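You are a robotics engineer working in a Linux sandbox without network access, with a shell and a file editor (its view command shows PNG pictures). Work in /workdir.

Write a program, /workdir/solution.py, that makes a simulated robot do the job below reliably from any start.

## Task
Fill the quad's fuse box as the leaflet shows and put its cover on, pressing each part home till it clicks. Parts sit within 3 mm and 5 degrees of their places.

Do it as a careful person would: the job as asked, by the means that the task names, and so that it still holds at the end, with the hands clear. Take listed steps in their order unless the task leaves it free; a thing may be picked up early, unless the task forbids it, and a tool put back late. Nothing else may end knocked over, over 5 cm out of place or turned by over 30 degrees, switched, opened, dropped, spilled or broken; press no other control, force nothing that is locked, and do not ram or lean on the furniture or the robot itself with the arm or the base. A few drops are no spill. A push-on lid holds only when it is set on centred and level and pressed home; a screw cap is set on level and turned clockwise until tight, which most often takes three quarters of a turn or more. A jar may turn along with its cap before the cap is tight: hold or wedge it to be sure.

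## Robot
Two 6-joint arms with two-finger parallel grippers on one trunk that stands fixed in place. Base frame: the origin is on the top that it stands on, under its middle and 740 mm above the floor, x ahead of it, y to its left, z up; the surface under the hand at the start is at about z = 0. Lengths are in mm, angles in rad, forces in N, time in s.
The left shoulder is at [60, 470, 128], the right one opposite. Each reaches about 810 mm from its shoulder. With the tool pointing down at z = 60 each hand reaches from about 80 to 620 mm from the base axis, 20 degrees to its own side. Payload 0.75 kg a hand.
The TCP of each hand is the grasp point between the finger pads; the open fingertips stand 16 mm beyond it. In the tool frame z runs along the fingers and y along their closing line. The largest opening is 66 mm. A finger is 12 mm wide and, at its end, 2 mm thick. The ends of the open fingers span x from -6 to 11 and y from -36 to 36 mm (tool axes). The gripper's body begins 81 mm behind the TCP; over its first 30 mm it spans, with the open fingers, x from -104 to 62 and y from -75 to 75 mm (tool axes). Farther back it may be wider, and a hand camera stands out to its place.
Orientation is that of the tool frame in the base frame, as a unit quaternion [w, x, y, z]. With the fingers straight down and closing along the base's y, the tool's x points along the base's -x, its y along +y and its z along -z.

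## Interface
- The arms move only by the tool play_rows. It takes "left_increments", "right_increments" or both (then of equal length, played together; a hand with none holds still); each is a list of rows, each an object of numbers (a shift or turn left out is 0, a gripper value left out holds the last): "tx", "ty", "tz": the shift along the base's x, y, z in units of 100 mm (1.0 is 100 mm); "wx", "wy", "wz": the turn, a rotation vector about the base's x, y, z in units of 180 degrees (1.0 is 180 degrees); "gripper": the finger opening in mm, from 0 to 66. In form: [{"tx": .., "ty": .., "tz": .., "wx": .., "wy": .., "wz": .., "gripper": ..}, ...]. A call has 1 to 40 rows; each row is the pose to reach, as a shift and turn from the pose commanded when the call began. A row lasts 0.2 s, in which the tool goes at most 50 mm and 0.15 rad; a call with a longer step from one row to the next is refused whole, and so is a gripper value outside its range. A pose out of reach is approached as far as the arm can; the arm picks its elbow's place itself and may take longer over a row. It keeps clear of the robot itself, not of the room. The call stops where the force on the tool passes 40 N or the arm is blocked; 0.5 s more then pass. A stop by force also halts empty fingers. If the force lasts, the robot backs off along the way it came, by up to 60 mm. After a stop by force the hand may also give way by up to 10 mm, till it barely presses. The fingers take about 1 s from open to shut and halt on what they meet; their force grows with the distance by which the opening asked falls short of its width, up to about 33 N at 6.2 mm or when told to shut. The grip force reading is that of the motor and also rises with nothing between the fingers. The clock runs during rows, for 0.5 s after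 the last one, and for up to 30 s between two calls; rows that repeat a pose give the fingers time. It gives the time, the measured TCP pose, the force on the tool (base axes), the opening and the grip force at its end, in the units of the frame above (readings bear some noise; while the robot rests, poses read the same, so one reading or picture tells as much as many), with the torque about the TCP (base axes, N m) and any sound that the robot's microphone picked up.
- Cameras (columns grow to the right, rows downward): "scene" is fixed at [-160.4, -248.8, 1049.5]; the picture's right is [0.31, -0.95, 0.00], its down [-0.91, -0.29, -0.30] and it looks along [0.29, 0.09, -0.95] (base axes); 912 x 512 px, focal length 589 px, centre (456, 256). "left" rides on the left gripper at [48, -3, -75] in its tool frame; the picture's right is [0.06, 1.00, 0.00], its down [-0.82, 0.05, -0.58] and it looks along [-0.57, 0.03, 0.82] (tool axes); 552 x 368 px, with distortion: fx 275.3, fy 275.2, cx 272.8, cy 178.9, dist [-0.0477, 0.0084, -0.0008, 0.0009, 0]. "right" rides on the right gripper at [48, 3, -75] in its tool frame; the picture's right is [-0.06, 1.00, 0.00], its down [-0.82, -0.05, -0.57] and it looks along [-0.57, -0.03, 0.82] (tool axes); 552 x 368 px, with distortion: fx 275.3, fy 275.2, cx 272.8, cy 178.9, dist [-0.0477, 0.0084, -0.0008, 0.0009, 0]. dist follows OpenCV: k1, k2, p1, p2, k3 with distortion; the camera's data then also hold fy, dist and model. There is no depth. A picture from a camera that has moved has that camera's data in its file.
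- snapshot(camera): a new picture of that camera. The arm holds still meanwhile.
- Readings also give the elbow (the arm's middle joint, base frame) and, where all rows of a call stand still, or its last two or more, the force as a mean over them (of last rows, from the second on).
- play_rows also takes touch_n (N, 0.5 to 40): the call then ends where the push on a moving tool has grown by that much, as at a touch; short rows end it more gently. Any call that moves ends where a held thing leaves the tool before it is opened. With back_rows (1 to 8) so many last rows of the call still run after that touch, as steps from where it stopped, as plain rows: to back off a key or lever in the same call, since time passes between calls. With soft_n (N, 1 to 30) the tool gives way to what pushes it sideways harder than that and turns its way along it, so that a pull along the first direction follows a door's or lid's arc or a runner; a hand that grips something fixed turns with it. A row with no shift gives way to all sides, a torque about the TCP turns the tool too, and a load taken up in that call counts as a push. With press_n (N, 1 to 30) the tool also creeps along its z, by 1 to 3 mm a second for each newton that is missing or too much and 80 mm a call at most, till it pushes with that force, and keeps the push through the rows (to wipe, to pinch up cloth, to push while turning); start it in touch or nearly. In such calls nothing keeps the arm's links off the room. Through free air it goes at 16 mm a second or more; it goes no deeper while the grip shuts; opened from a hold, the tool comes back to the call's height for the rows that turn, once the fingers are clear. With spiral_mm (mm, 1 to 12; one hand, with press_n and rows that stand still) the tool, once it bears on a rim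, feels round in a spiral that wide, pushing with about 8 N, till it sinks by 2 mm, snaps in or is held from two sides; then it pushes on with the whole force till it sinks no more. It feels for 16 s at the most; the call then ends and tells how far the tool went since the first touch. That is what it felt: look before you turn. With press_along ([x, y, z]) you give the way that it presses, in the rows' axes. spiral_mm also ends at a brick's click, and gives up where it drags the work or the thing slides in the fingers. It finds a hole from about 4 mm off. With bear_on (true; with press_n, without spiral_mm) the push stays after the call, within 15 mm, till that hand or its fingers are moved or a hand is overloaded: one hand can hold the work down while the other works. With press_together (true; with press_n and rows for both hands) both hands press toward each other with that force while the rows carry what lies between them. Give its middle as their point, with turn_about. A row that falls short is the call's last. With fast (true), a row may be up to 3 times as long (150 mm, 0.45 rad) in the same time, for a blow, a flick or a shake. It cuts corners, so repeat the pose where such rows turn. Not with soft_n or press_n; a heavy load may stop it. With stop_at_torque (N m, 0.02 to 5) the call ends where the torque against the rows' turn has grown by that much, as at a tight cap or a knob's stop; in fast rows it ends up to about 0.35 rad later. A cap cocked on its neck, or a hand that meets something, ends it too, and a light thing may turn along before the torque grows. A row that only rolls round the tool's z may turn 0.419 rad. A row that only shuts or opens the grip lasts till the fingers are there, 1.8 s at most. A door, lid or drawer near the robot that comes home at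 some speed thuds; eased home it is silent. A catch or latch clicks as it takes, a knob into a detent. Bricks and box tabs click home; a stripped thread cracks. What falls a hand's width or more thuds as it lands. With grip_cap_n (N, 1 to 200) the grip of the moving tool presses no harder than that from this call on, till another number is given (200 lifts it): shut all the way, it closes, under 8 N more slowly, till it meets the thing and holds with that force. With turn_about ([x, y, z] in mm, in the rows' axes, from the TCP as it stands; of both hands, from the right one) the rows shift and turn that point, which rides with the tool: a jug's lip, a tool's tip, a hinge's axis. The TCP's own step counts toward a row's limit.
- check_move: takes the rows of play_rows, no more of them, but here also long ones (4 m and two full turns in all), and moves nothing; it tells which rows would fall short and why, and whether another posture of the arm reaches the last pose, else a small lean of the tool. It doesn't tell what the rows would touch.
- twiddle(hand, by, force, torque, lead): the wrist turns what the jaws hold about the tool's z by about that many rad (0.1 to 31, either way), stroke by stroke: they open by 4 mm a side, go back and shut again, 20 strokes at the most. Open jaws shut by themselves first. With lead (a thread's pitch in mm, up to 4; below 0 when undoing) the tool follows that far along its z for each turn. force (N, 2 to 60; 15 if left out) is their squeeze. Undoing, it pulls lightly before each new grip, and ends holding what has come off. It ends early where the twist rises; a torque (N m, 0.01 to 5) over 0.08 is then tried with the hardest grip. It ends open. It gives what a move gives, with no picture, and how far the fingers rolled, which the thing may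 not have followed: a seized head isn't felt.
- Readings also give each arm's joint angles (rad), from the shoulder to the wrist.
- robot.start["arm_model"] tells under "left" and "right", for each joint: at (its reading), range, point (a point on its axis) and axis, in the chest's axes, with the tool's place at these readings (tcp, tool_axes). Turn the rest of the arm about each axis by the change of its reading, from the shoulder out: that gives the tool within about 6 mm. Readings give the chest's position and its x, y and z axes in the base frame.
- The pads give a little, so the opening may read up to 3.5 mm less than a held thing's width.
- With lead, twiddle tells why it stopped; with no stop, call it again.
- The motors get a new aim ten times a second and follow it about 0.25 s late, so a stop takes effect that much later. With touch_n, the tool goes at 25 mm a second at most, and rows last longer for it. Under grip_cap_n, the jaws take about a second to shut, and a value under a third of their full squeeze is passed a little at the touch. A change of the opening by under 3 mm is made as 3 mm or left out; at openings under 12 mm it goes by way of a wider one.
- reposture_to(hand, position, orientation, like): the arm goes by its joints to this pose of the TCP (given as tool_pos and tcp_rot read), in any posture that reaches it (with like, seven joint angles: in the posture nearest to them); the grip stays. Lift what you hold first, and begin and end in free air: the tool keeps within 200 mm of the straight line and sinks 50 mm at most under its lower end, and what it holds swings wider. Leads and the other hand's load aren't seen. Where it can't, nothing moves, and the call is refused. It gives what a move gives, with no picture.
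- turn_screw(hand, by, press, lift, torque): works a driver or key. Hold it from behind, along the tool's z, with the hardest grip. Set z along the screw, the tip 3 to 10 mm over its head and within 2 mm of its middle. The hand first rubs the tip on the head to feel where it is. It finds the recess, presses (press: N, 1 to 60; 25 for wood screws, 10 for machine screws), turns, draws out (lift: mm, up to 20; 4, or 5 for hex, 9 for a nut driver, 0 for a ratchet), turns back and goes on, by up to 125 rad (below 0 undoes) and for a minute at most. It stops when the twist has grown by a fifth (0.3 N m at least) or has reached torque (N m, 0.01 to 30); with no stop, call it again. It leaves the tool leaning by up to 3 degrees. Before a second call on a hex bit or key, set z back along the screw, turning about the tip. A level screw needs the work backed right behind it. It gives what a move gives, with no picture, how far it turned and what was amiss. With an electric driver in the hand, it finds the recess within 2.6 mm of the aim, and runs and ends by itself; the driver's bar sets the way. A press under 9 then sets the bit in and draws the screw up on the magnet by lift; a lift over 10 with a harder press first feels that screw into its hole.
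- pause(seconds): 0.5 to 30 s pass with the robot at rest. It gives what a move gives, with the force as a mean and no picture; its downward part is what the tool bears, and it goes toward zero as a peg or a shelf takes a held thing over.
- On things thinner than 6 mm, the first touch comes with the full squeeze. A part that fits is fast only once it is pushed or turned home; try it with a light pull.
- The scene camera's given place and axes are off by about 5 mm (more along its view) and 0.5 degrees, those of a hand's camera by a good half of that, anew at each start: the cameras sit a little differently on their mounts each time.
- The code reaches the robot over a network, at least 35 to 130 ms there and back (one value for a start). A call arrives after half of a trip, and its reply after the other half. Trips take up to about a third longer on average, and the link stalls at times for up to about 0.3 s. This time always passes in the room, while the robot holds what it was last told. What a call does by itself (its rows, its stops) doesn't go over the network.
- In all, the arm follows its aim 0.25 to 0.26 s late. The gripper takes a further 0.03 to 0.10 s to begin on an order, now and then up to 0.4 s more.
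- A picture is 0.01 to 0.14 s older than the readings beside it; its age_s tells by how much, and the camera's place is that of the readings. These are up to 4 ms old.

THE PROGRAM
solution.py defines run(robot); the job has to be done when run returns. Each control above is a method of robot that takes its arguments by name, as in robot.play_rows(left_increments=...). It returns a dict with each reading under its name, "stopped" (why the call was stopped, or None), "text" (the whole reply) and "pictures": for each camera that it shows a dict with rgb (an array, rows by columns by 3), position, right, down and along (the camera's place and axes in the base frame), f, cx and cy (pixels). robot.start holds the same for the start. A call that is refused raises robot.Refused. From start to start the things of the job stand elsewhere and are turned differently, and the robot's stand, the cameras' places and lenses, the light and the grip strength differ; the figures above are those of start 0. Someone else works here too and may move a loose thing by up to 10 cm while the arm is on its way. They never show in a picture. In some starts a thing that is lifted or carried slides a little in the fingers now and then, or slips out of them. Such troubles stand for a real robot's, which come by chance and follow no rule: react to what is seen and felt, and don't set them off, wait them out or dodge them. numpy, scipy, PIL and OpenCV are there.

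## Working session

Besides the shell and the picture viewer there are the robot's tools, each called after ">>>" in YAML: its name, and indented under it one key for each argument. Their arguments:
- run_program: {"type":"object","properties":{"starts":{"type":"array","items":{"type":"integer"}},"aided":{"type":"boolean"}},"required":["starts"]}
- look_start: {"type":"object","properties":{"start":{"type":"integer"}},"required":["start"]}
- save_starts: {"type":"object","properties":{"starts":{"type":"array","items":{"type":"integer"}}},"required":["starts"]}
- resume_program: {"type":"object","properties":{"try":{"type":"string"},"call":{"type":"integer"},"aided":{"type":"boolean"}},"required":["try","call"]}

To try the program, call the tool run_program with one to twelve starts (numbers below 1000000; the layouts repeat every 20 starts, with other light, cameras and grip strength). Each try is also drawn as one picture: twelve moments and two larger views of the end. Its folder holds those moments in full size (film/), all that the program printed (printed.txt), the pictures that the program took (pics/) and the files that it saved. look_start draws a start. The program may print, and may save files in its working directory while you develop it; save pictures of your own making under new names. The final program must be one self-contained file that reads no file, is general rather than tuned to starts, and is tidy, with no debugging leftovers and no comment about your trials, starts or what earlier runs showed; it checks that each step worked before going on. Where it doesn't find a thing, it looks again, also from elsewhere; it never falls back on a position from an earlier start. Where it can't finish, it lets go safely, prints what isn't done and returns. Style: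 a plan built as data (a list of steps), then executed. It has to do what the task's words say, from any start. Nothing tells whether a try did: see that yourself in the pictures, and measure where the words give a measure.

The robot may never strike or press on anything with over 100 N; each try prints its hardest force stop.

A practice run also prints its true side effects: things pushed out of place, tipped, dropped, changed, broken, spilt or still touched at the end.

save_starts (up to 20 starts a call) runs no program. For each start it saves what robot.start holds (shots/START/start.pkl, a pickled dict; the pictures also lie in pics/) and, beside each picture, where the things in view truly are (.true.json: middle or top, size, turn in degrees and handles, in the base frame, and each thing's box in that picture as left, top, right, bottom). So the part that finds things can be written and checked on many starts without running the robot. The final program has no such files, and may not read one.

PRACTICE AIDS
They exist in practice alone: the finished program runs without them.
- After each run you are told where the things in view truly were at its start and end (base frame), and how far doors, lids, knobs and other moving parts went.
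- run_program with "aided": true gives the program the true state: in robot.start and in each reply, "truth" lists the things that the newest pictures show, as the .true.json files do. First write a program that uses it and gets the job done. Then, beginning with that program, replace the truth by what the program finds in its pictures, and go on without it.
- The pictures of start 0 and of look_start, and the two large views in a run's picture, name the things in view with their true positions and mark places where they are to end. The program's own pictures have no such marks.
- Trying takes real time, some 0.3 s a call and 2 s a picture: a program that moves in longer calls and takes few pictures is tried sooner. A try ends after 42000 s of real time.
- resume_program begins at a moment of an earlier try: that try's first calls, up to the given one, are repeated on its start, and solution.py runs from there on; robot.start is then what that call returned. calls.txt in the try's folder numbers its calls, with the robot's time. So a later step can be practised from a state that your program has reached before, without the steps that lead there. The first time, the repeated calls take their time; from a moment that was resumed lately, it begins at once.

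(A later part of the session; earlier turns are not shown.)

```bash
cd /workdir && ls && cmp solution.py final_037.py && wc -l src/*.py && diff -rq src src_bak037; cat build.sh
```

```text
__pycache__
armfit.py
armfit2.py
ba0.py
ba1.py
ba2.py
ba3.py
base.py
build.sh
calls.py
col.py
data.py
dbg.py
dev.py
e_work_old.py
ed.py
fc1.py
fc2.py
fin.py
final_037.py
geo.py
kin.py
lint.py
mont.py
moves.py
p1.py
p10.py
p2.py
p3.py
p4.py
p5.py
p6.py
p7.py
p8.py
p9.py
pics
replay.py
runs
s1.py
s10.py
s11.py
s12.py
s13.py
s14.py
s15.py
s16.py
s17.py
s18.py
s19.py
s2.py
s20.py
s21.py
s22.py
s3.py
s4.py
s5.py
s6.py
s7.py
s8.py
s9.py
shots
slides.py
solution.py
src
src_bak015
src_bak017
src_bak021
src_bak027
src_bak029
src_bak032
src_bak033
src_bak034
src_bak036
src_bak037
start0
t1.py
t10.py
t11.py
t12.py
t13.py
t2.py
t3.py
t4.py
t5.py
t6.py
t7.py
t8.py
t9.py
t_box.py
t_box2.py
t_box3.py
t_chk.py
t_cov.py
t_drop.py
t_drop2.py
t_feel.py
t_feel2.py
t_feel3.py
t_feel4.py
t_grip.py
t_near.py
t_put.py
t_reach.py
t_redo.py
t_res.py
tl.py
v
  179 src/a_core.py
  322 src/b_edges.py
  342 src/c_shapes.py
  199 src/d_arm.py
  204 src/e_things.py
  681 src/f_job.py
 1927 total
Files src/b_edges.py and src_bak037/b_edges.py differ
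Files src/c_shapes.py and src_bak037/c_shapes.py differ
Files src/d_arm.py and src_bak037/d_arm.py differ
Files src/e_things.py and src_bak037/e_things.py differ
Files src/f_job.py and src_bak037/f_job.py differ
cd /workdir; if [ "$1" = final ]; then cat src/[a-z]_*.py | grep -v 'self\.note(' > solution.py; else cat src/[a-z]_*.py dbg.py dev.py $1 > solution.py; fi; python -m py_compile solution.py
```

```bash
cd /workdir && cat src/f_job.py
```

```text
# ---------------------------------------------------------------- the work

# Lookouts over the bench for either hand: how far ahead, how far to its own side, and the lean.
LOOKOUTS = ((220, 250, 15), (220, 50, 0), (300, 450, 15), (380, 250, 15), (380, 50, 0))
# Where to feel for the slots when a part lands beside them, in mm from the first aim.
PROBES = ((0, 0), (0, 1), (0, -1), (1.3, -0.5), (1.3, 0.6), (-1.3, 0.6), (-1.3, -0.5), (0, -1.9), (0, 1.9))
LEANS = (0, 5, 10, 15, 20, 25, 30, 35)
# The leans at which a dropped relay is taken and set down, to roll it by a quarter turn.
ROLL = (-38, 52)
# How far the cover is tipped over an edge before it is let go, to roll it by a quarter turn.
TOPPLE = 64
# How the cover may have come to rest on the box: how far along it, how high over its top and how steeply.
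PERCHES = [(y, z, degrees) for y in (-110, -80, -50, -20, 10, 40) for z, degrees in ((5, 17), (5, -17), (20, 0))]
PERCHES += [(0, -12, 0)]
# Points in and round the gripper and the wrist, in the tool's frame.
HULL = grid_of((120, 30), (90, 30), (80, 40))
HULL = np.r_[HULL[np.abs(HULL[:, :2]).sum(1) < 160] + (-20, 0, -160), grid_of((40, 20), (60, 20), (0, 1))]
HULL = np.r_[HULL, HULL[::3] * (1.4, 1.4, 1)]
MAST = 70


class Job:
    def __init__(self, robot):
        self.robot, self.troubles = robot, (Stuck, robot.Refused, ValueError, LookupError, cv2.error)
        self.hands = [Hand(robot, "left"), Hand(robot, "right")]
        self.box = Box("fuse box", BOX, BOX_HEIGHT)
        self.sources = {
            "fuses": FuseRack("fuse rack", FUSE_RACK, RACK_HEIGHT, {y: fuse(None) for y in FUSE_PLACES}),
            "relays": RelayRack("relay rack", RELAY_RACK, RACK_HEIGHT, {y: RELAY for y in RELAY_PLACES}),
            "cover": Cover("cover", COVER + bench(40, 102, 0), 0, {0: []})}
        self.views, self.overview, self.leans, self.misses, self.redone = {}, [], [], [], set()
        self.hand = self.grasp = self.held = self.back = self.dropped = None
        self.nudge, self.faults, self.dice = np.zeros(2), 0, np.random.default_rng(0)

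    # ------------------------------------------------------------ getting about

    @staticmethod
    def lookout(hand, ahead, aside, lean):
        return (shift(ahead, aside * hand.outward, 330) @ turn("x", lean * hand.outward)
                @ turn("z", -90 * hand.outward) @ DOWN)

    def clear(self, but=None):
        """Takes the hands up and out to their own sides."""
        for hand in self.hands:
            rest = self.lookout(hand, 250, 400, 0)
            if hand is not but and np.linalg.norm((hand.pose - rest)[:3, 3]) > 40:
                hand.move(rest)

    def travel(self, goal, grip=None):
        self.clear(self.hand)
        self.hand.move(shift(z=15) @ goal, grip)
        self.hand.move(goal)

    def withdraw(self):
        """Takes the working hand straight up out of whatever it is at."""
        hand = self.hand
        if hand is not None and hand.pose[2, 3] < 200:
            hand.touching = True
            hand.move(shift(z=12) @ hand.pose, pace=8)
            hand.touching = False
            hand.move(shift(z=45) @ hand.pose, pace=15)

    # ------------------------------------------------------------ finding things

    def located(self):
        return [thing for thing in (self.box, *self.sources.values()) if thing.guess is not None]

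    def nearest_hand(self, thing):
        return min(self.hands, key=lambda hand: np.linalg.norm(hand.shoulder - thing.guess[:3, 3]))

    def view_from(self, hand, lookout):
        if (hand, lookout) not in self.views:
            self.clear(hand)
            if hand is None:
                view = View(self.robot.snapshot(camera="scene")["pictures"]["scene"])
            else:
                hand.move(self.lookout(hand, *lookout), 66)
                view = hand.look()
                view = view.without(hand.fingers(view))
            self.views[hand, lookout] = view
        return self.views[hand, lookout]

    def survey(self, thing):
        """Looks from one place after another till the pictures agree on where the thing stands."""
        others = [other for other in self.located() if other is not thing]
        stations = [(hand, lookout) for lookout in LOOKOUTS for hand in self.hands]
        if thing.guess is not None:
            self.views.clear()
            stations.sort(key=lambda one: np.linalg.norm(
                place(self.lookout(one[0], *one[1]), (-100, 0, 330)) - thing.guess[:3, 3]))
        hits = []
        for number, station in enumerate([(None, None)] + stations):
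            view = self.view_from(*station)
            for other in others:
                pose, score = match(view, inv(view.pose) @ other.guess, other.shape(), LOOSE, (8, 4))
                if score > 0.55:
                    view = view.without(shade(view, pose, solid(other.shape()), 1))
            for pose in sweep(view, thing.shape(), thing.height, thing.turns):
                pose, score = thing.appraise(view, pose)
                pose = upright(view.pose @ pose, thing.height)
                if score > 0.55 and all(apart(pose, other.guess) > 40 for other in others):
                    hits.append((score - 0.55, number, pose))
            self.note("survey", thing, station, hits, number)
            thing.guess, thing.poses = self.agreed(hits, thing.guess), {}
            if any(thing.guess is hit[2] for hit in hits):
                return
        raise Stuck(f"the {thing.name} is nowhere to be seen")

    @staticmethod
    def agreed(hits, otherwise):
        """The sighting that the pictures bear out well, and clearly better than any other."""
        def near(one, other):
            return apart(one[2], other[2]) < 50

        def evidence(hit, among):
            return sum({one[1]: one[0] for one in sorted(among, key=lambda one: one[0]) if near(hit, one)}.values())

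        if not hits:
            return otherwise
        best = max(hits, key=lambda hit: evidence(hit, hits) + hit[0] / 10)
        rest = [hit for hit in hits if not near(hit, best)]
        rival = max((evidence(hit, rest) for hit in rest), default=0)
        return best[2] if evidence(best, hits) > max(0.24, rival + 0.12) else otherwise

    def see(self, thing, spread, view=None):
        """Updates the thing's pose from a picture of the working hand's camera."""
        hand = self.hand
        view = view or hand.look()
        view = view.without(hand.fingers(view))
        prior = inv(view.pose) @ thing.pose(hand)
        for wide in ([spread, LOOSE] if hand.side in thing.poses else [LOOSE]):
            starts = [prior] + thing.search(view, prior, wide if wide is LOOSE else NEAR)
            fits = [thing.fit(view, start, prior, wide) for start in starts]
            strains = [min(0.25, 0.01 * np.sum((untwist(inv(prior) @ pose) / wide) ** 2)) for pose, _ in fits]
            pose, merit = fits[np.argmax([merit - strain for (_, merit), strain in zip(fits, strains)])]
            self.note("see", thing, view, pose, merit, wide, prior)
            if merit > 0 and tilt(view.pose @ pose) < thing.steepest:
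                thing.poses[hand.side] = view.pose @ pose
                return view
        raise Lost(thing)

    def read_rack(self):
        """Looks along the fuse rack from its end to tell the fuses by their colours."""
        rack = self.sources["fuses"]
        self.hand = self.nearest_hand(rack)
        facing = np.sign(place(inv(rack.guess), self.hand.shoulder)[1])
        for back in (130, 185, 75):
            over = rack.guess @ shift(y=back * facing, z=160)
            poses = (over @ self.tool_over(facing, lean) for lean in (-15, 0, 15, 30))
            self.travel(next(filter(self.hand.reaches, poses), self.hand.pose), 66)
            view = self.hand.look()
            view = view.without(self.hand.fingers(view))
            priors = [inv(view.pose) @ rack.guess @ shift(y=y) for y in range(-90, 91, 20)]
            roughs = sorted((match(view, prior, rack.shape(), LOOSE) for prior in priors), key=lambda one: -one[1])
            reads = [rack.read(view, rough) for rough, _ in roughs]
            merit, pose, colours = max(reads, key=lambda one: one[0])
            self.note("colours", colours, round(merit, 2), untwist(inv(rack.guess) @ view.pose @ pose)[:3].round(), np.round([r[0] for r in reads], 2))
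            if merit > 2.2:
                rack.colours, rack.parts, rack.poses[self.hand.side] = colours, rack.fuses(colours), view.pose @ pose
                rack.guess = upright(view.pose @ pose, rack.height)
                return
            if roughs[0][1] > 0.55:
                rack.guess = rack.guess @ shift(x=(inv(rack.guess) @ view.pose @ roughs[0][0])[0, 3])
        raise Lost(rack)

    # ------------------------------------------------------------ picking a part up

    def tool_over(self, facing, lean):
        """The tool's pose with the pads on a frame's origin, closing along its x, looking against facing."""
        return turn("x", -lean * facing) @ turn("z", -90 * facing) @ DOWN @ shift(z=7) @ inv(self.hand.tips)

    @staticmethod
    def backed(distance):
        """The tool's step back from a thing that keeps the thing in the camera's view."""
        return shift(x=0.2 * distance, z=-distance)

    def choose_grasp(self, part, source, y):
        """Picks the hand, and its pose in the part's frame, with the best lean that leaves some reach to spare.

        Leans that have just failed come last. Returns how far from its middle the part has to be
        held, which only the cover allows.
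        """
        home = self.sources[part.kind.source].guess
        hands = sorted(self.hands, key=lambda hand: np.linalg.norm(hand.shoulder - place(home, (0, y, 0))))
        leans = sorted(LEANS, key=lambda lean: abs(lean - part.kind.lean))
        choices = [(spare, lean, 0) for spare in (22, 8) for lean in leans] + [(8, -5, 0), (8, -10, 0)]
        if part.kind is COVER_KIND:
            choices += [(14, -10, 30), (14, -10, 45), (8, -10, 60), (4, -20, 65)]
        else:
            choices += [(8, -15, 0), (6, -20, 0), (2, -25, 0)]
        choices.sort(key=lambda choice: choice[1] in self.leans[-2:] or choice[2] > 0)
        for hand, (spare, lean, along) in itertools.product(hands, choices):
            self.clear(hand)
            origin, seat = source.pose(hand) @ shift(y=y), self.box.pose(hand) @ part.seat
            facing = np.sign(place(inv(seat), hand.shoulder)[1])
            self.hand = hand
            self.grasp = shift(y=-facing * along, z=part.kind.pad) @ self.tool_over(facing, lean)
            if hand.reaches(origin @ self.grasp @ self.backed(part.kind.hover), origin @ self.grasp,
                            seat @ shift(z=40) @ self.grasp, seat @ self.grasp @ self.backed(75), spare=spare):
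                self.leans += [lean] * (not along)
                return -facing * along
        raise Stuck("it is out of reach")

    def pick(self, source, grasp, kind):
        """Comes down over a thing, looking again and again, and shuts the fingers on it."""
        hand = self.hand

        def over(height):
            return source.pose(hand) @ grasp @ self.backed(height)

        def look_down(height, leeway):
            view = self.see(source, NEAR)
            if apart(over(height), hand.pose) > leeway:
                source.guess = upright(source.pose(hand), source.height)
                raise Stuck(f"the {source.name} has been moved")
            source.confirm(view, inv(view.pose) @ source.pose(hand))

        self.travel(over(kind.hover), kind.opening)
        look_down(kind.hover, 50)
        hand.settle(over(kind.hover), 5, 3)
        for height, leeway in ((35, 15), (12, 8)):
            hand.settle(over(height), 1 + height / 20, 3, pace=source.approach)
            look_down(height, leeway)
        hand.settle(over(0), 0.8, pace=source.approach)
        hand.grip(0)
        if not -4.5 < hand.opening - kind.width < kind.leeway:
            hand.grip(kind.opening)
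            raise Stuck("the fingers didn't close on it")
        hand.least_opening = kind.width - 6

    def take(self, part):
        kind, source = part.kind, self.sources[part.kind.source]
        if kind is FUSE_KIND and not source.colours:
            self.read_rack()
        y = home = source.place_of(part)
        if not source.parts:
            source, y = self.right_cover() if kind is COVER_KIND else self.stand_up(), 0
        along = self.choose_grasp(part, source, y)
        hand, self.views = self.hand, {}
        if not along and not isinstance(source, FallenCover):
            self.travel(self.box.pose(hand) @ part.seat @ self.grasp @ self.backed(75), 66)
            self.see(self.box, NEAR)
        self.pick(source, shift(y=y) @ self.grasp, kind)
        self.held, self.nudge = inv(self.grasp), np.zeros(2)
        self.back = part._replace(seat=shift(y=home + 1.2 * along))
        source.parts.pop(y, None)
        start, up = hand.pose, source.pose(hand)[:3, 2]
        for height in (8, 18, 62):
            hand.move(shift(*(height * up)) @ start, pace=15)
        self.feel(part, hand.look())
        self.note("lifted", hand, part)

    def feel(self, part, view, low=False):
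        """Updates where the part sits in the hand. Low in its seat little of it shows, so it counts for less."""
        hand, prior = self.hand, self.hand.mount @ self.held
        if part.kind is COVER_KIND:
            pose, merit = find_held_cover(view, prior)
        else:
            if hand.side in self.box.poses:
                nearer = {y: body for y, body in self.box.parts.items() if (y - part.seat[1, 3]) * self.grasp[1, 0] > 0}
                blocks = [b for y, body in nearer.items() for b in moved(body, y=y)]
                view = view.without(shade(view, inv(view.pose) @ self.box.pose(hand), blocks, 3))
            extras = [] if low else part.kind.extras
            pose, merit = find_held(view, prior, hand.seen_tips, part.body, extras)
            if merit < 0.5:
                pose, merit = find_held(view, pose, hand.seen_tips, part.body, extras)
        corners = grid_of((14, 14), (4, 4), (12, 12)) + (0, 0, 12)
        still = np.abs(view.project(pose, corners) - view.project(prior, corners)).max() < 1
        self.note("feel", part, view, pose, merit, hand, still)
        if merit < (0.7 if part.kind is COVER_KIND else 0.5):
            raise Stuck("it doesn't show clearly in the fingers")
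        share = 0.35 if still else 1
        if low:
            share = min(share, np.radians(4) / (abs(untwist(inv(prior) @ pose)[3]) + 1e-6))
        self.held = inv(hand.mount) @ blend(prior, pose, share)
        _, along, above = (inv(self.held) @ hand.tips)[:3, 3]
        if above < 1.5 or abs(along) > 15 or hand.stretched(self.over_seat(part, part.kind.prongs + 14)):
            raise Awkward("it isn't held as it has to be")

    # ------------------------------------------------------------ putting a part in

< truncated lines 284-401 >
...lf, part):
        with self.in_touch():
            slack = self.enter(part) - self.offset(part)[0]
            self.confirm_entry(part)
            self.push_home(part, self.offset(part)[0] + slack, HARDEST)
        self.note("relaxed", self.hand, part)
        if not self.hand.clicked:
            raise Stuck("it doesn't click")
        if part.kind is not COVER_KIND and part.name not in self.redone and self.crookedness(part) > 3.3:
            self.redone.add(part.name)
            with contextlib.suppress(Slipped):  # If the fingers slide off, it stays where it clicked.
                self.withdraw()
                raise Stuck("it sat crooked")

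    def crookedness(self, part):
        """The clicked part's angle to its seat, in degrees."""
        with contextlib.suppress(Stuck):
            self.feel(part, self.hand.look(), low=True)
        self.note("clicked", self.hand, part)
        return tilt(inv(self.seat(part)) @ self.hand.pose @ self.held)

    def release(self, part):
        self.hand.grip(part.kind.opening)
        self.held = None
        self.withdraw()

    def fit(self, part):
        if self.held is None:
            self.take(part)
        self.aim(part)
        self.insert(part)
        self.release(part)
        if not self.hand.clicked:
            raise Stuck("it came loose again")
        if part.kind is not COVER_KIND:
            self.box.parts[part.seat[1, 3]] = seated(part.body)

    # ------------------------------------------------------------ fetching a dropped relay

    def squared(self, point, degrees=0):
        """A frame on the bench under the point, with its y toward the working hand's shoulder or turned from there."""
        x, y = self.hand.shoulder[:2] - point[:2]
        return shift(*point[:2]) @ turn("z", np.degrees(np.arctan2(-x, y)) + degrees)

    def wrist_turn(self, pose):
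        return heading(inv(self.squared(pose[:3, 3])) @ pose)

    def crowding(self, poses):
        """For each pose of the tool, the share of the room round the gripper that no picture shows to be free."""
        poses = np.array(poses)
        points = HULL @ poses[:, :3, :3].transpose(0, 2, 1) + poses[:, None, :3, 3]
        free = np.any([free_in(view, points) for view in self.overview], 0)
        return 1 - (free & (np.linalg.norm(points[..., :2], axis=-1) > MAST)).mean(1)

    def look_round(self, source):
        """Gives the work to the hand that is nearest to a part's source, and takes pictures of all the bench."""
        self.hand = hand = self.nearest_hand(source)
        self.views.clear()
        self.overview = [self.view_from(None, None)] + [self.view_from(hand, lookout) for lookout in LOOKOUTS]

    def find_spot(self, lean, height=14, spins=(0,)):
        """A frame on the bench over which the hand has room to stand upright and to lean that far."""
        def tool(degrees, spin=spins[0]):
            return shift(z=height) @ turn("x", -degrees) @ turn("z", spin) @ self.tool_over(1, 0)

        tools = [tool(lean), tool(0)]
        spots = [self.squared(point, degrees) for point in BENCH[::7] for degrees in (-25, 0, 25)
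                 if 230 < np.linalg.norm((point - self.hand.shoulder)[:2]) < 560]
        wrist = place(tools[0], (0, 0, -200))
        spots = [spot for spot in spots if 200 < np.linalg.norm(place(spot, wrist) - self.hand.shoulder) < 565]
        turned = [turn("z", degrees) @ tools[1] for degrees in (-90, 90)]
        crowds = sum(weight * self.crowding([spot @ tool for spot in spots])
                     for weight, tool in zip((1, 1, 0.4, 0.4), tools + turned))
        tools.append(shift(z=14) @ self.tool_over(1, lean - 6))
        for index in np.argsort(crowds)[:60]:
            if self.hand.reaches(*(shift(z=z) @ spots[index] @ tool for tool in tools for z in (0, 80)), spare=15):
                self.note("colours", "spot", lean, spots[index][:2, 3].round(), round(heading(spots[index])), crowds[index].round(3), len(spots))
                return spots[index]
        raise Stuck("there is no room to turn the dropped relay over")

    def strays_from(self, over, leans):
        """Looks down from over a frame for what may be a dropped relay; the ones in the box don't count."""
        hand = self.hand
        goal = next(filter(hand.reaches, (over @ self.tool_over(1, lean) for lean in leans)), None)
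        if goal is None:
            return []
        self.travel(goal, 66)
        view = hand.look()
        view = view.without(hand.fingers(view))
        strays = [Stray(hand, view, rest, pose) for _, rest, pose in find_strays(view)]
        seats = place(self.box.pose(hand), [(0, y, 0) for y in self.box.parts])
        self.note("strays", view, strays)
        return [stray for stray in strays if np.linalg.norm((seats - stray.guess[:3, 3])[:, :2], axis=1).min() > 26]

    def hunt(self):
        """Looks for the dropped relay from high up, and at each likely thing again from near by.

        What the fingers have failed to get twice may be something else, and is passed over.
        """
        rack, box = self.sources["relays"].guess[:3, 3], place(self.box.guess, (0, RELAY_WAYS[1], 0))
        middle = (rack + box) / 2
        stations = ((rack, 0, 0), (box, 0, 0), (middle, 0, 0), (middle, 0, 95),
                    (rack, 0, 95), (rack, 70, 0), (rack, -70, 0))
        aside = shift(*self.dice.uniform(-40, 40, 2) * (self.faults > 1))
        overs = (aside @ self.squared(point, degrees) @ shift(y=back, z=200) for point, degrees, back in stations)
        afar = (stray.guess for over in overs for stray in self.strays_from(over, (-15, 0, -25))[:3])
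        for guess in itertools.chain([] if self.dropped is None else [self.dropped], afar):
            for stray in self.strays_from(self.squared(guess[:3, 3]) @ shift(y=20, z=110), (0, -15, 15, -30)):
                misses = sum(apart(stray.guess, miss) < 20 for miss in self.misses)
                if apart(stray.guess, guess) < 120 and misses < 2:
                    self.dropped, self.misses = stray.guess, self.misses + [stray.guess]
                    return stray
        self.misses = []
        raise Stuck("a relay was dropped and is nowhere to be seen")

    def set_down(self, goal):
        """Carries what is held to this pose of the tool, and lets it go once it bears on something."""
        hand, stalled = self.hand, False
        halfway = np.maximum((hand.pose + goal)[:3, 3] / 2, (150, -np.inf, 0))
        hand.move(shift(z=110 - hand.pose[2, 3]) @ hand.pose, pace=15)
        hand.move(self.squared(halfway) @ shift(z=130) @ self.tool_over(1, 0))
        hand.move(shift(z=80) @ goal)
        hand.settle(shift(z=22) @ goal, 3, 3)
        with self.in_touch():
            while not (stalled and hand.force[2] > TOUCH) and hand.pose[2, 3] > goal[2, 3] - 25:
                height = hand.pose[2, 3]
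                hand.follow([shift(z=height - 2 - goal[2, 3]) @ goal] * 3, push=(0, 0, -2.5 * stalled))
                stalled = height - hand.pose[2, 3] < 0.5
                self.note("colours", "down", (hand.pose - goal)[:3, 3].round(1), hand.force.round())
        hand.grip(56)
        hand.move(hand.pose @ self.backed(70), pace=15)

    def carry(self, stray, grasp, kind, goal):
        self.pick(stray, grasp, kind)
        start, self.dropped, self.misses = self.hand.pose, goal, []
        try:
            self.set_down(goal)
        finally:
            if self.hand.least_opening:
                self.set_down(start)

    def neighbours(self, stray):
        """The things near a dropped relay: each one's pose, if possible from the same picture, and tall blocks."""
        for known in self.located():
            if apart(known.guess, stray.guess) < 160:
                thing = copy.copy(known)
                thing.poses = {self.hand.side: known.pose(self.hand)}
                with contextlib.suppress(Lost):
                    self.see(thing, NEAR, stray.view)
                yield thing.pose(self.hand), [b for b in thing.shape() if b.colour and b.high[2] - b.low[2] > 5]

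    def transfer(self, stray, wanted):
        """Takes the dropped relay from above to the wanted pose, or as near to its heading as the wrist turns.

        A grip across the pins, the wider way, comes late because they catch in the pad.
        """
        hand, options, neighbours = self.hand, [], list(self.neighbours(stray))
        for (hold, width, skew), lean in itertools.product(stray.holds(), (0, -15, 15, -28)):
            kind = RELAY_KIND._replace(width=width, leeway=1.5 + skew / 3, opening=width + 14 + skew / 5)
            grasp, needed = hold @ self.tool_over(1, lean), self.wrist_turn(wanted @ hold)
            short = np.clip(needed, -100, 100) - needed
            poses = [stray.guess @ grasp, wanted @ turn("z", short) @ grasp]
            room = min([5] + [clearance(poses[0] @ hand.tips, kind.opening, *neighbour) for neighbour in neighbours])
            cost = (8 * self.crowding(poses).sum() - room / 2 + abs(short) / 90 + abs(lean) / 50
                    + width / 4 + skew / 25 + (self.wrist_turn(stray.guess @ hold) / 125) ** 6)
            options.append((cost + self.dice.exponential(0.15) * self.faults, grasp, kind, poses))
            self.note("colours", "option", round(heading(hold)), lean, "room", round(room), "crowd", self.crowding(poses).round(2), "short", round(short), "wrist", round(self.wrist_turn(stray.guess @ hold)), "cost", round(options[-1][0], 1))
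        self.note("neighbours", stray, neighbours)
        for _, grasp, kind, poses in sorted(options, key=lambda option: option[0]):
            if all(hand.reaches(pose @ self.backed(60), pose, spare=6) for pose in poses):
                self.note("colours", "chosen", round(_, 1))
                return self.carry(stray, grasp, kind, poses[1])
        raise Stuck("the dropped relay is out of reach")

    def stand_up(self):
        """Moves the dropped relay about and rolls it over till it stands on its pins, turned like the box."""
        self.hand = hand = self.nearest_hand(self.sources["relays"])
        if not self.overview:
            self.views.clear()
            self.overview = [self.view_from(None, None)] + [self.view_from(hand, lookout) for lookout in LOOKOUTS]
            with contextlib.suppress(Stuck):  # The cover only matters here if it is in the fingers' way.
                self.survey(self.sources["cover"])
        pick_spot, put_spot = (self.find_spot(lean) for lean in ROLL)
        for _ in range(7):
            stray = self.hunt()
            if stray.rest.standing:
                if abs(heading(inv(self.box.guess) @ stray.guess)) < 50:
                    return stray
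                self.transfer(stray, shift(*put_spot[:2, 3], 11) @ turn("z", heading(self.box.guess)))
                continue
            turns = QUARTERS if stray.rest is ON_HEAD else (0,)
            degrees = min(turns, key=lambda at: abs(heading(inv(pick_spot) @ stray.guess @ turn("z", at))))
            off = inv(pick_spot) @ stray.guess @ turn("z", degrees)
            if np.linalg.norm(off[:2, 3]) > 25 or abs(heading(off)) > 20:
                self.transfer(stray, pick_spot)
            else:
                height = 14 if stray.rest is ON_HEAD else 23.5
                self.carry(stray, shift(z=14) @ turn("z", degrees) @ self.tool_over(1, ROLL[0]), RELAY_KIND,
                           put_spot @ shift(z=height) @ self.tool_over(1, ROLL[1]))
        raise Stuck("the dropped relay doesn't stay on its pins")

    # ------------------------------------------------------------ trying again

    def put_back(self):
        """Returns the held part to where it came from."""
        part, source = self.back, self.sources[self.back.kind.source]
        self.withdraw()
        self.travel(self.over_seat(part, part.kind.prongs + 45))
        self.hand.settle(self.over_seat(part, part.kind.prongs + 5), 0.8)
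        self.nudge = np.zeros(2)
        with self.in_touch():
            self.push_home(part, self.enter(part), BUMP)
        self.release(part)
        if part.kind is COVER_KIND:
            source.guess, source.poses = upright(self.seat(part), 0), {self.hand.side: self.seat(part)}
            source.parts[0] = []
        else:
            source.parts[part.seat[1, 3]] = part.body

    def attempt(self, action, *arguments):
        """Does a step, starting it over after a fault; tells what is wrong if it can't be done."""
        trouble, self.leans = None, []
        for self.faults in range(9):
            try:
                if trouble:
                    self.recover(trouble, afresh=self.faults % 3 == 0)
                action(self, *arguments)
                return None
            except self.troubles as fault:
                trouble = fault
                self.note("fault", fault)
        return trouble

    def recover(self, trouble, afresh):
        if isinstance(trouble, Slipped):
            self.held = None
        self.withdraw()
        if self.held is not None and (afresh or isinstance(trouble, Awkward)):
            self.put_back()
        if isinstance(trouble, Lost) and self.held is None and trouble.thing in self.located():
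            trouble.thing.doubt()
            self.survey(trouble.thing)

    def give_up(self):
        """Puts back what is held, or else sets it down where it came from, and takes the hands clear."""
        with contextlib.suppress(*self.troubles):
            self.withdraw()
            if self.held is not None:
                self.put_back()
        with contextlib.suppress(*self.troubles):
            if self.held is not None and self.hand.least_opening:
                self.set_down(self.over_seat(self.back, self.back.kind.prongs))
        with contextlib.suppress(*self.troubles):
            self.clear()

    def find(self, name):
        self.survey(self.sources.get(name, self.box))


def plan():
    """The leaflet's steps, in its order."""
    fuses = [Part(name + " fuse", FUSE_KIND, name, fuse(COLOURS[name]), shift(y=FUSE_WAYS[name]))
             for name in ("yellow", "red", "green", "orange", "blue")]
    relays = [Part(name + " relay", RELAY_KIND, None, RELAY, shift(y=y))
              for name, y in zip(("winch", "lamps"), RELAY_WAYS)]
    cover = Part("cover", COVER_KIND, None, COVER, shift(z=-LEDGE))
    return ([("find the " + name, Job.find, name) for name in ("box", "fuses", "relays")]
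            + [("fit the " + part.name, Job.fit, part) for part in fuses + relays]
            + [("find the cover", Job.find, "cover"), ("fit the cover", Job.fit, cover),
               ("take the hands clear", Job.clear)])


def run(robot):
    job, steps = Job(robot), plan()
    for number, (_, *step) in enumerate(steps):
        trouble = job.attempt(*step)
        if trouble:
            job.give_up()
            print(f"Stopped: {trouble}. Not done:", ", ".join(left[0] for left in steps[number:-1] or steps[-1:]))
            return
    print("The fuse box is filled and covered.")
```

```bash
cd /workdir && sed -n 280,405p src/f_job.py
```

```text
            raise Awkward("it isn't held as it has to be")

    # ------------------------------------------------------------ putting a part in

    def seat(self, part):
        return (self.sources[part.kind.source] if part is self.back else self.box).pose(self.hand) @ part.seat

    def offset(self, part):
        """Where the held part's lowest point is from its seat: across, along and above."""
        pose = inv(self.seat(part)) @ self.hand.pose @ self.held
        tip = place(pose, (0, 0, 0 if part.kind is COVER_KIND else -part.kind.prongs))
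        return tip[:2], pose[2, 3]

    def over_seat(self, part, height, aim=(0, 0)):
        return self.seat(part) @ shift(*aim, height) @ inv(self.held)

    def aim(self, part):
        """Brings the part down to just over its seat, looking at both on the way."""
        hand, kind = self.hand, part.kind
        slant = (inv(self.held)[1, 2] - np.clip(inv(self.held)[1, 2], -0.17, 0.17)) * (kind is not COVER_KIND)
        for height, back, spread in ((52, 90, AGAIN), (33, 65, AGAIN), (14, 0, CLOSE), (5, 0, CLOSE)):
            hover = self.over_seat(part, kind.prongs + height, self.nudge - (0, back * slant))
            if height > 40:
                self.travel(hover)
            hand.settle(hover, 0.5 + height / 12, 2.2 + height / 10, 4)
            view = hand.look()
            if kind is COVER_KIND:
                if height > 40:
                    self.feel(part, view)
                elif abs(self.tipped(view)) > 1.5:
                    raise Stuck("it moved in the fingers")
                self.see(self.box.veiled(), spread, through_cover(view, hand.mount @ self.held))
            else:
                self.feel(part, view)
                self.see(self.box, spread, view.without(shade(view, hand.mount @ self.held, part.body + kind.extras)))
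            self.note("hover", hand, part)

    def tipped(self, view):
        """By how many degrees the cover has tipped in the fingers, going by its top's edges alone."""
        prior, pads = self.hand.mount @ self.held, shift(z=COVER_KIND.pad)
        starts = [prior @ pads @ turn("x", degrees) @ inv(pads) for degrees in (0, -3, 3)]
        fits = [track_cover(view, start, prior, (0.1, 0.3, 0.4, 0.05, 0.002, 0.002), False) for start in starts]
        pose, share = max(fits, key=lambda fit: round(fit[1], 1))
        change = untwist(inv(prior) @ pose)
        self.note("shifted", view, pose, share, change)
        if share < 0.45 or abs(change[2]) > 1.5:
            raise Stuck("it moved in the fingers")
        return np.degrees(change[3])

    def sink(self, part, aim, step, stalled):
        """One step down toward the seat; tells whether the part followed."""
        height, down = self.offset(part)[1], -self.seat(part)[:3, 2]
        self.hand.follow([self.over_seat(part, height - step, aim)] * 3, push=down * 2.5 * stalled)
        self.note("sink", self.hand, part, aim)
        return height - self.offset(part)[1] > min(0.4, 0.5 * max(step, 0.4))

    def eased(self, part, aim):
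        """Gives up an aim that the seat pushes back against."""
        force = (self.hand.force @ self.seat(part)[:3, :3])[:2]
        excess = force - np.clip(force, -TOUCH, TOUCH)
        return np.where(excess == 0, aim, self.offset(part)[0] + np.clip(0.1 * excess, -0.8, 0.8))

    def enter(self, part):
        """Lowers the part into the mouth of its seat, feeling about for it where it lands beside it."""
        hand, probes, aim, followed, patience = self.hand, iter(PROBES + self.nudge), self.nudge, True, 0
        for _ in range(60):
            offset, height = self.offset(part)
            if height < part.kind.prongs - part.kind.entry:
                return (aim + offset) / 2
            aim = self.eased(part, aim)
            miss = np.linalg.norm((offset - aim) / (1.4, 1))
            if hand.force[2] > TOUCH and not followed:
                patience -= 1
                if patience < 0 or miss < 0.45:
                    aim, patience = np.array(next(probes, (np.nan, 0))), 2
                if np.isnan(aim[0]):
                    break
                followed = self.sink(part, aim, -0.3 * (hand.force[2] > TOUCH + 3), False)
            else:
                step = 1.5 if miss < 0.7 and hand.force[2] < TOUCH else 0.6
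                followed = self.sink(part, aim, step, not followed and hand.force[2] < TOUCH)
        raise Stuck("it doesn't find its way in")

    def push_home(self, part, aim, hardest):
        """Pushes on till there is a click, yielding a little to the seat but not so far as to tip the part."""
        hand, followed = self.hand, True
        for _ in range(45):
            offset, height = self.offset(part)
            jammed = hand.force[2] > hardest or np.linalg.norm(hand.force[:2]) > SIDEWAYS or hand.reply["stopped"]
            if hand.clicked or jammed or height < -4:
                break
            if height > part.kind.prongs - 2:
                raise Stuck("it came out of its seat again")
            aim = self.eased(part, aim)
            given = np.clip((offset - aim) / 2, (-1, -0.2), (1, 0.2))
            followed = self.sink(part, aim + given, 2 if followed and hand.force[2] < 5 else 1, not followed)

    def confirm_entry(self, part):
        """Looks whether the part went in itself, rather than giving way in the fingers."""
        view = self.hand.look()
        if part.kind is COVER_KIND:
            degrees = self.tipped(view)
            if self.offset(part)[1] + 87 * abs(np.radians(degrees)) > LEDGE - 2:
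                self.nudge = np.clip(self.nudge + (0, 0.9 * np.sign(degrees)), -2, 2)
                raise Stuck("it caught on the box's edge")
        else:
            self.feel(part, view, low=True)
            if self.offset(part)[1] > part.kind.prongs - 2:
                raise Stuck("it caught beside its slots")

    @contextlib.contextmanager
    def in_touch(self):
        """Lets the hand bear on things, and takes its push off again afterwards."""
        hand = self.hand
        lag, hand.clicked, hand.touching = hand.lag, False, True
        try:
            yield
        finally:
            hand.relax(lag)
            hand.touching = False

    def insert(self, part):
        with self.in_touch():
            slack = self.enter(part) - self.offset(part)[0]
            self.confirm_entry(part)
            self.push_home(part, self.offset(part)[0] + slack, HARDEST)
```

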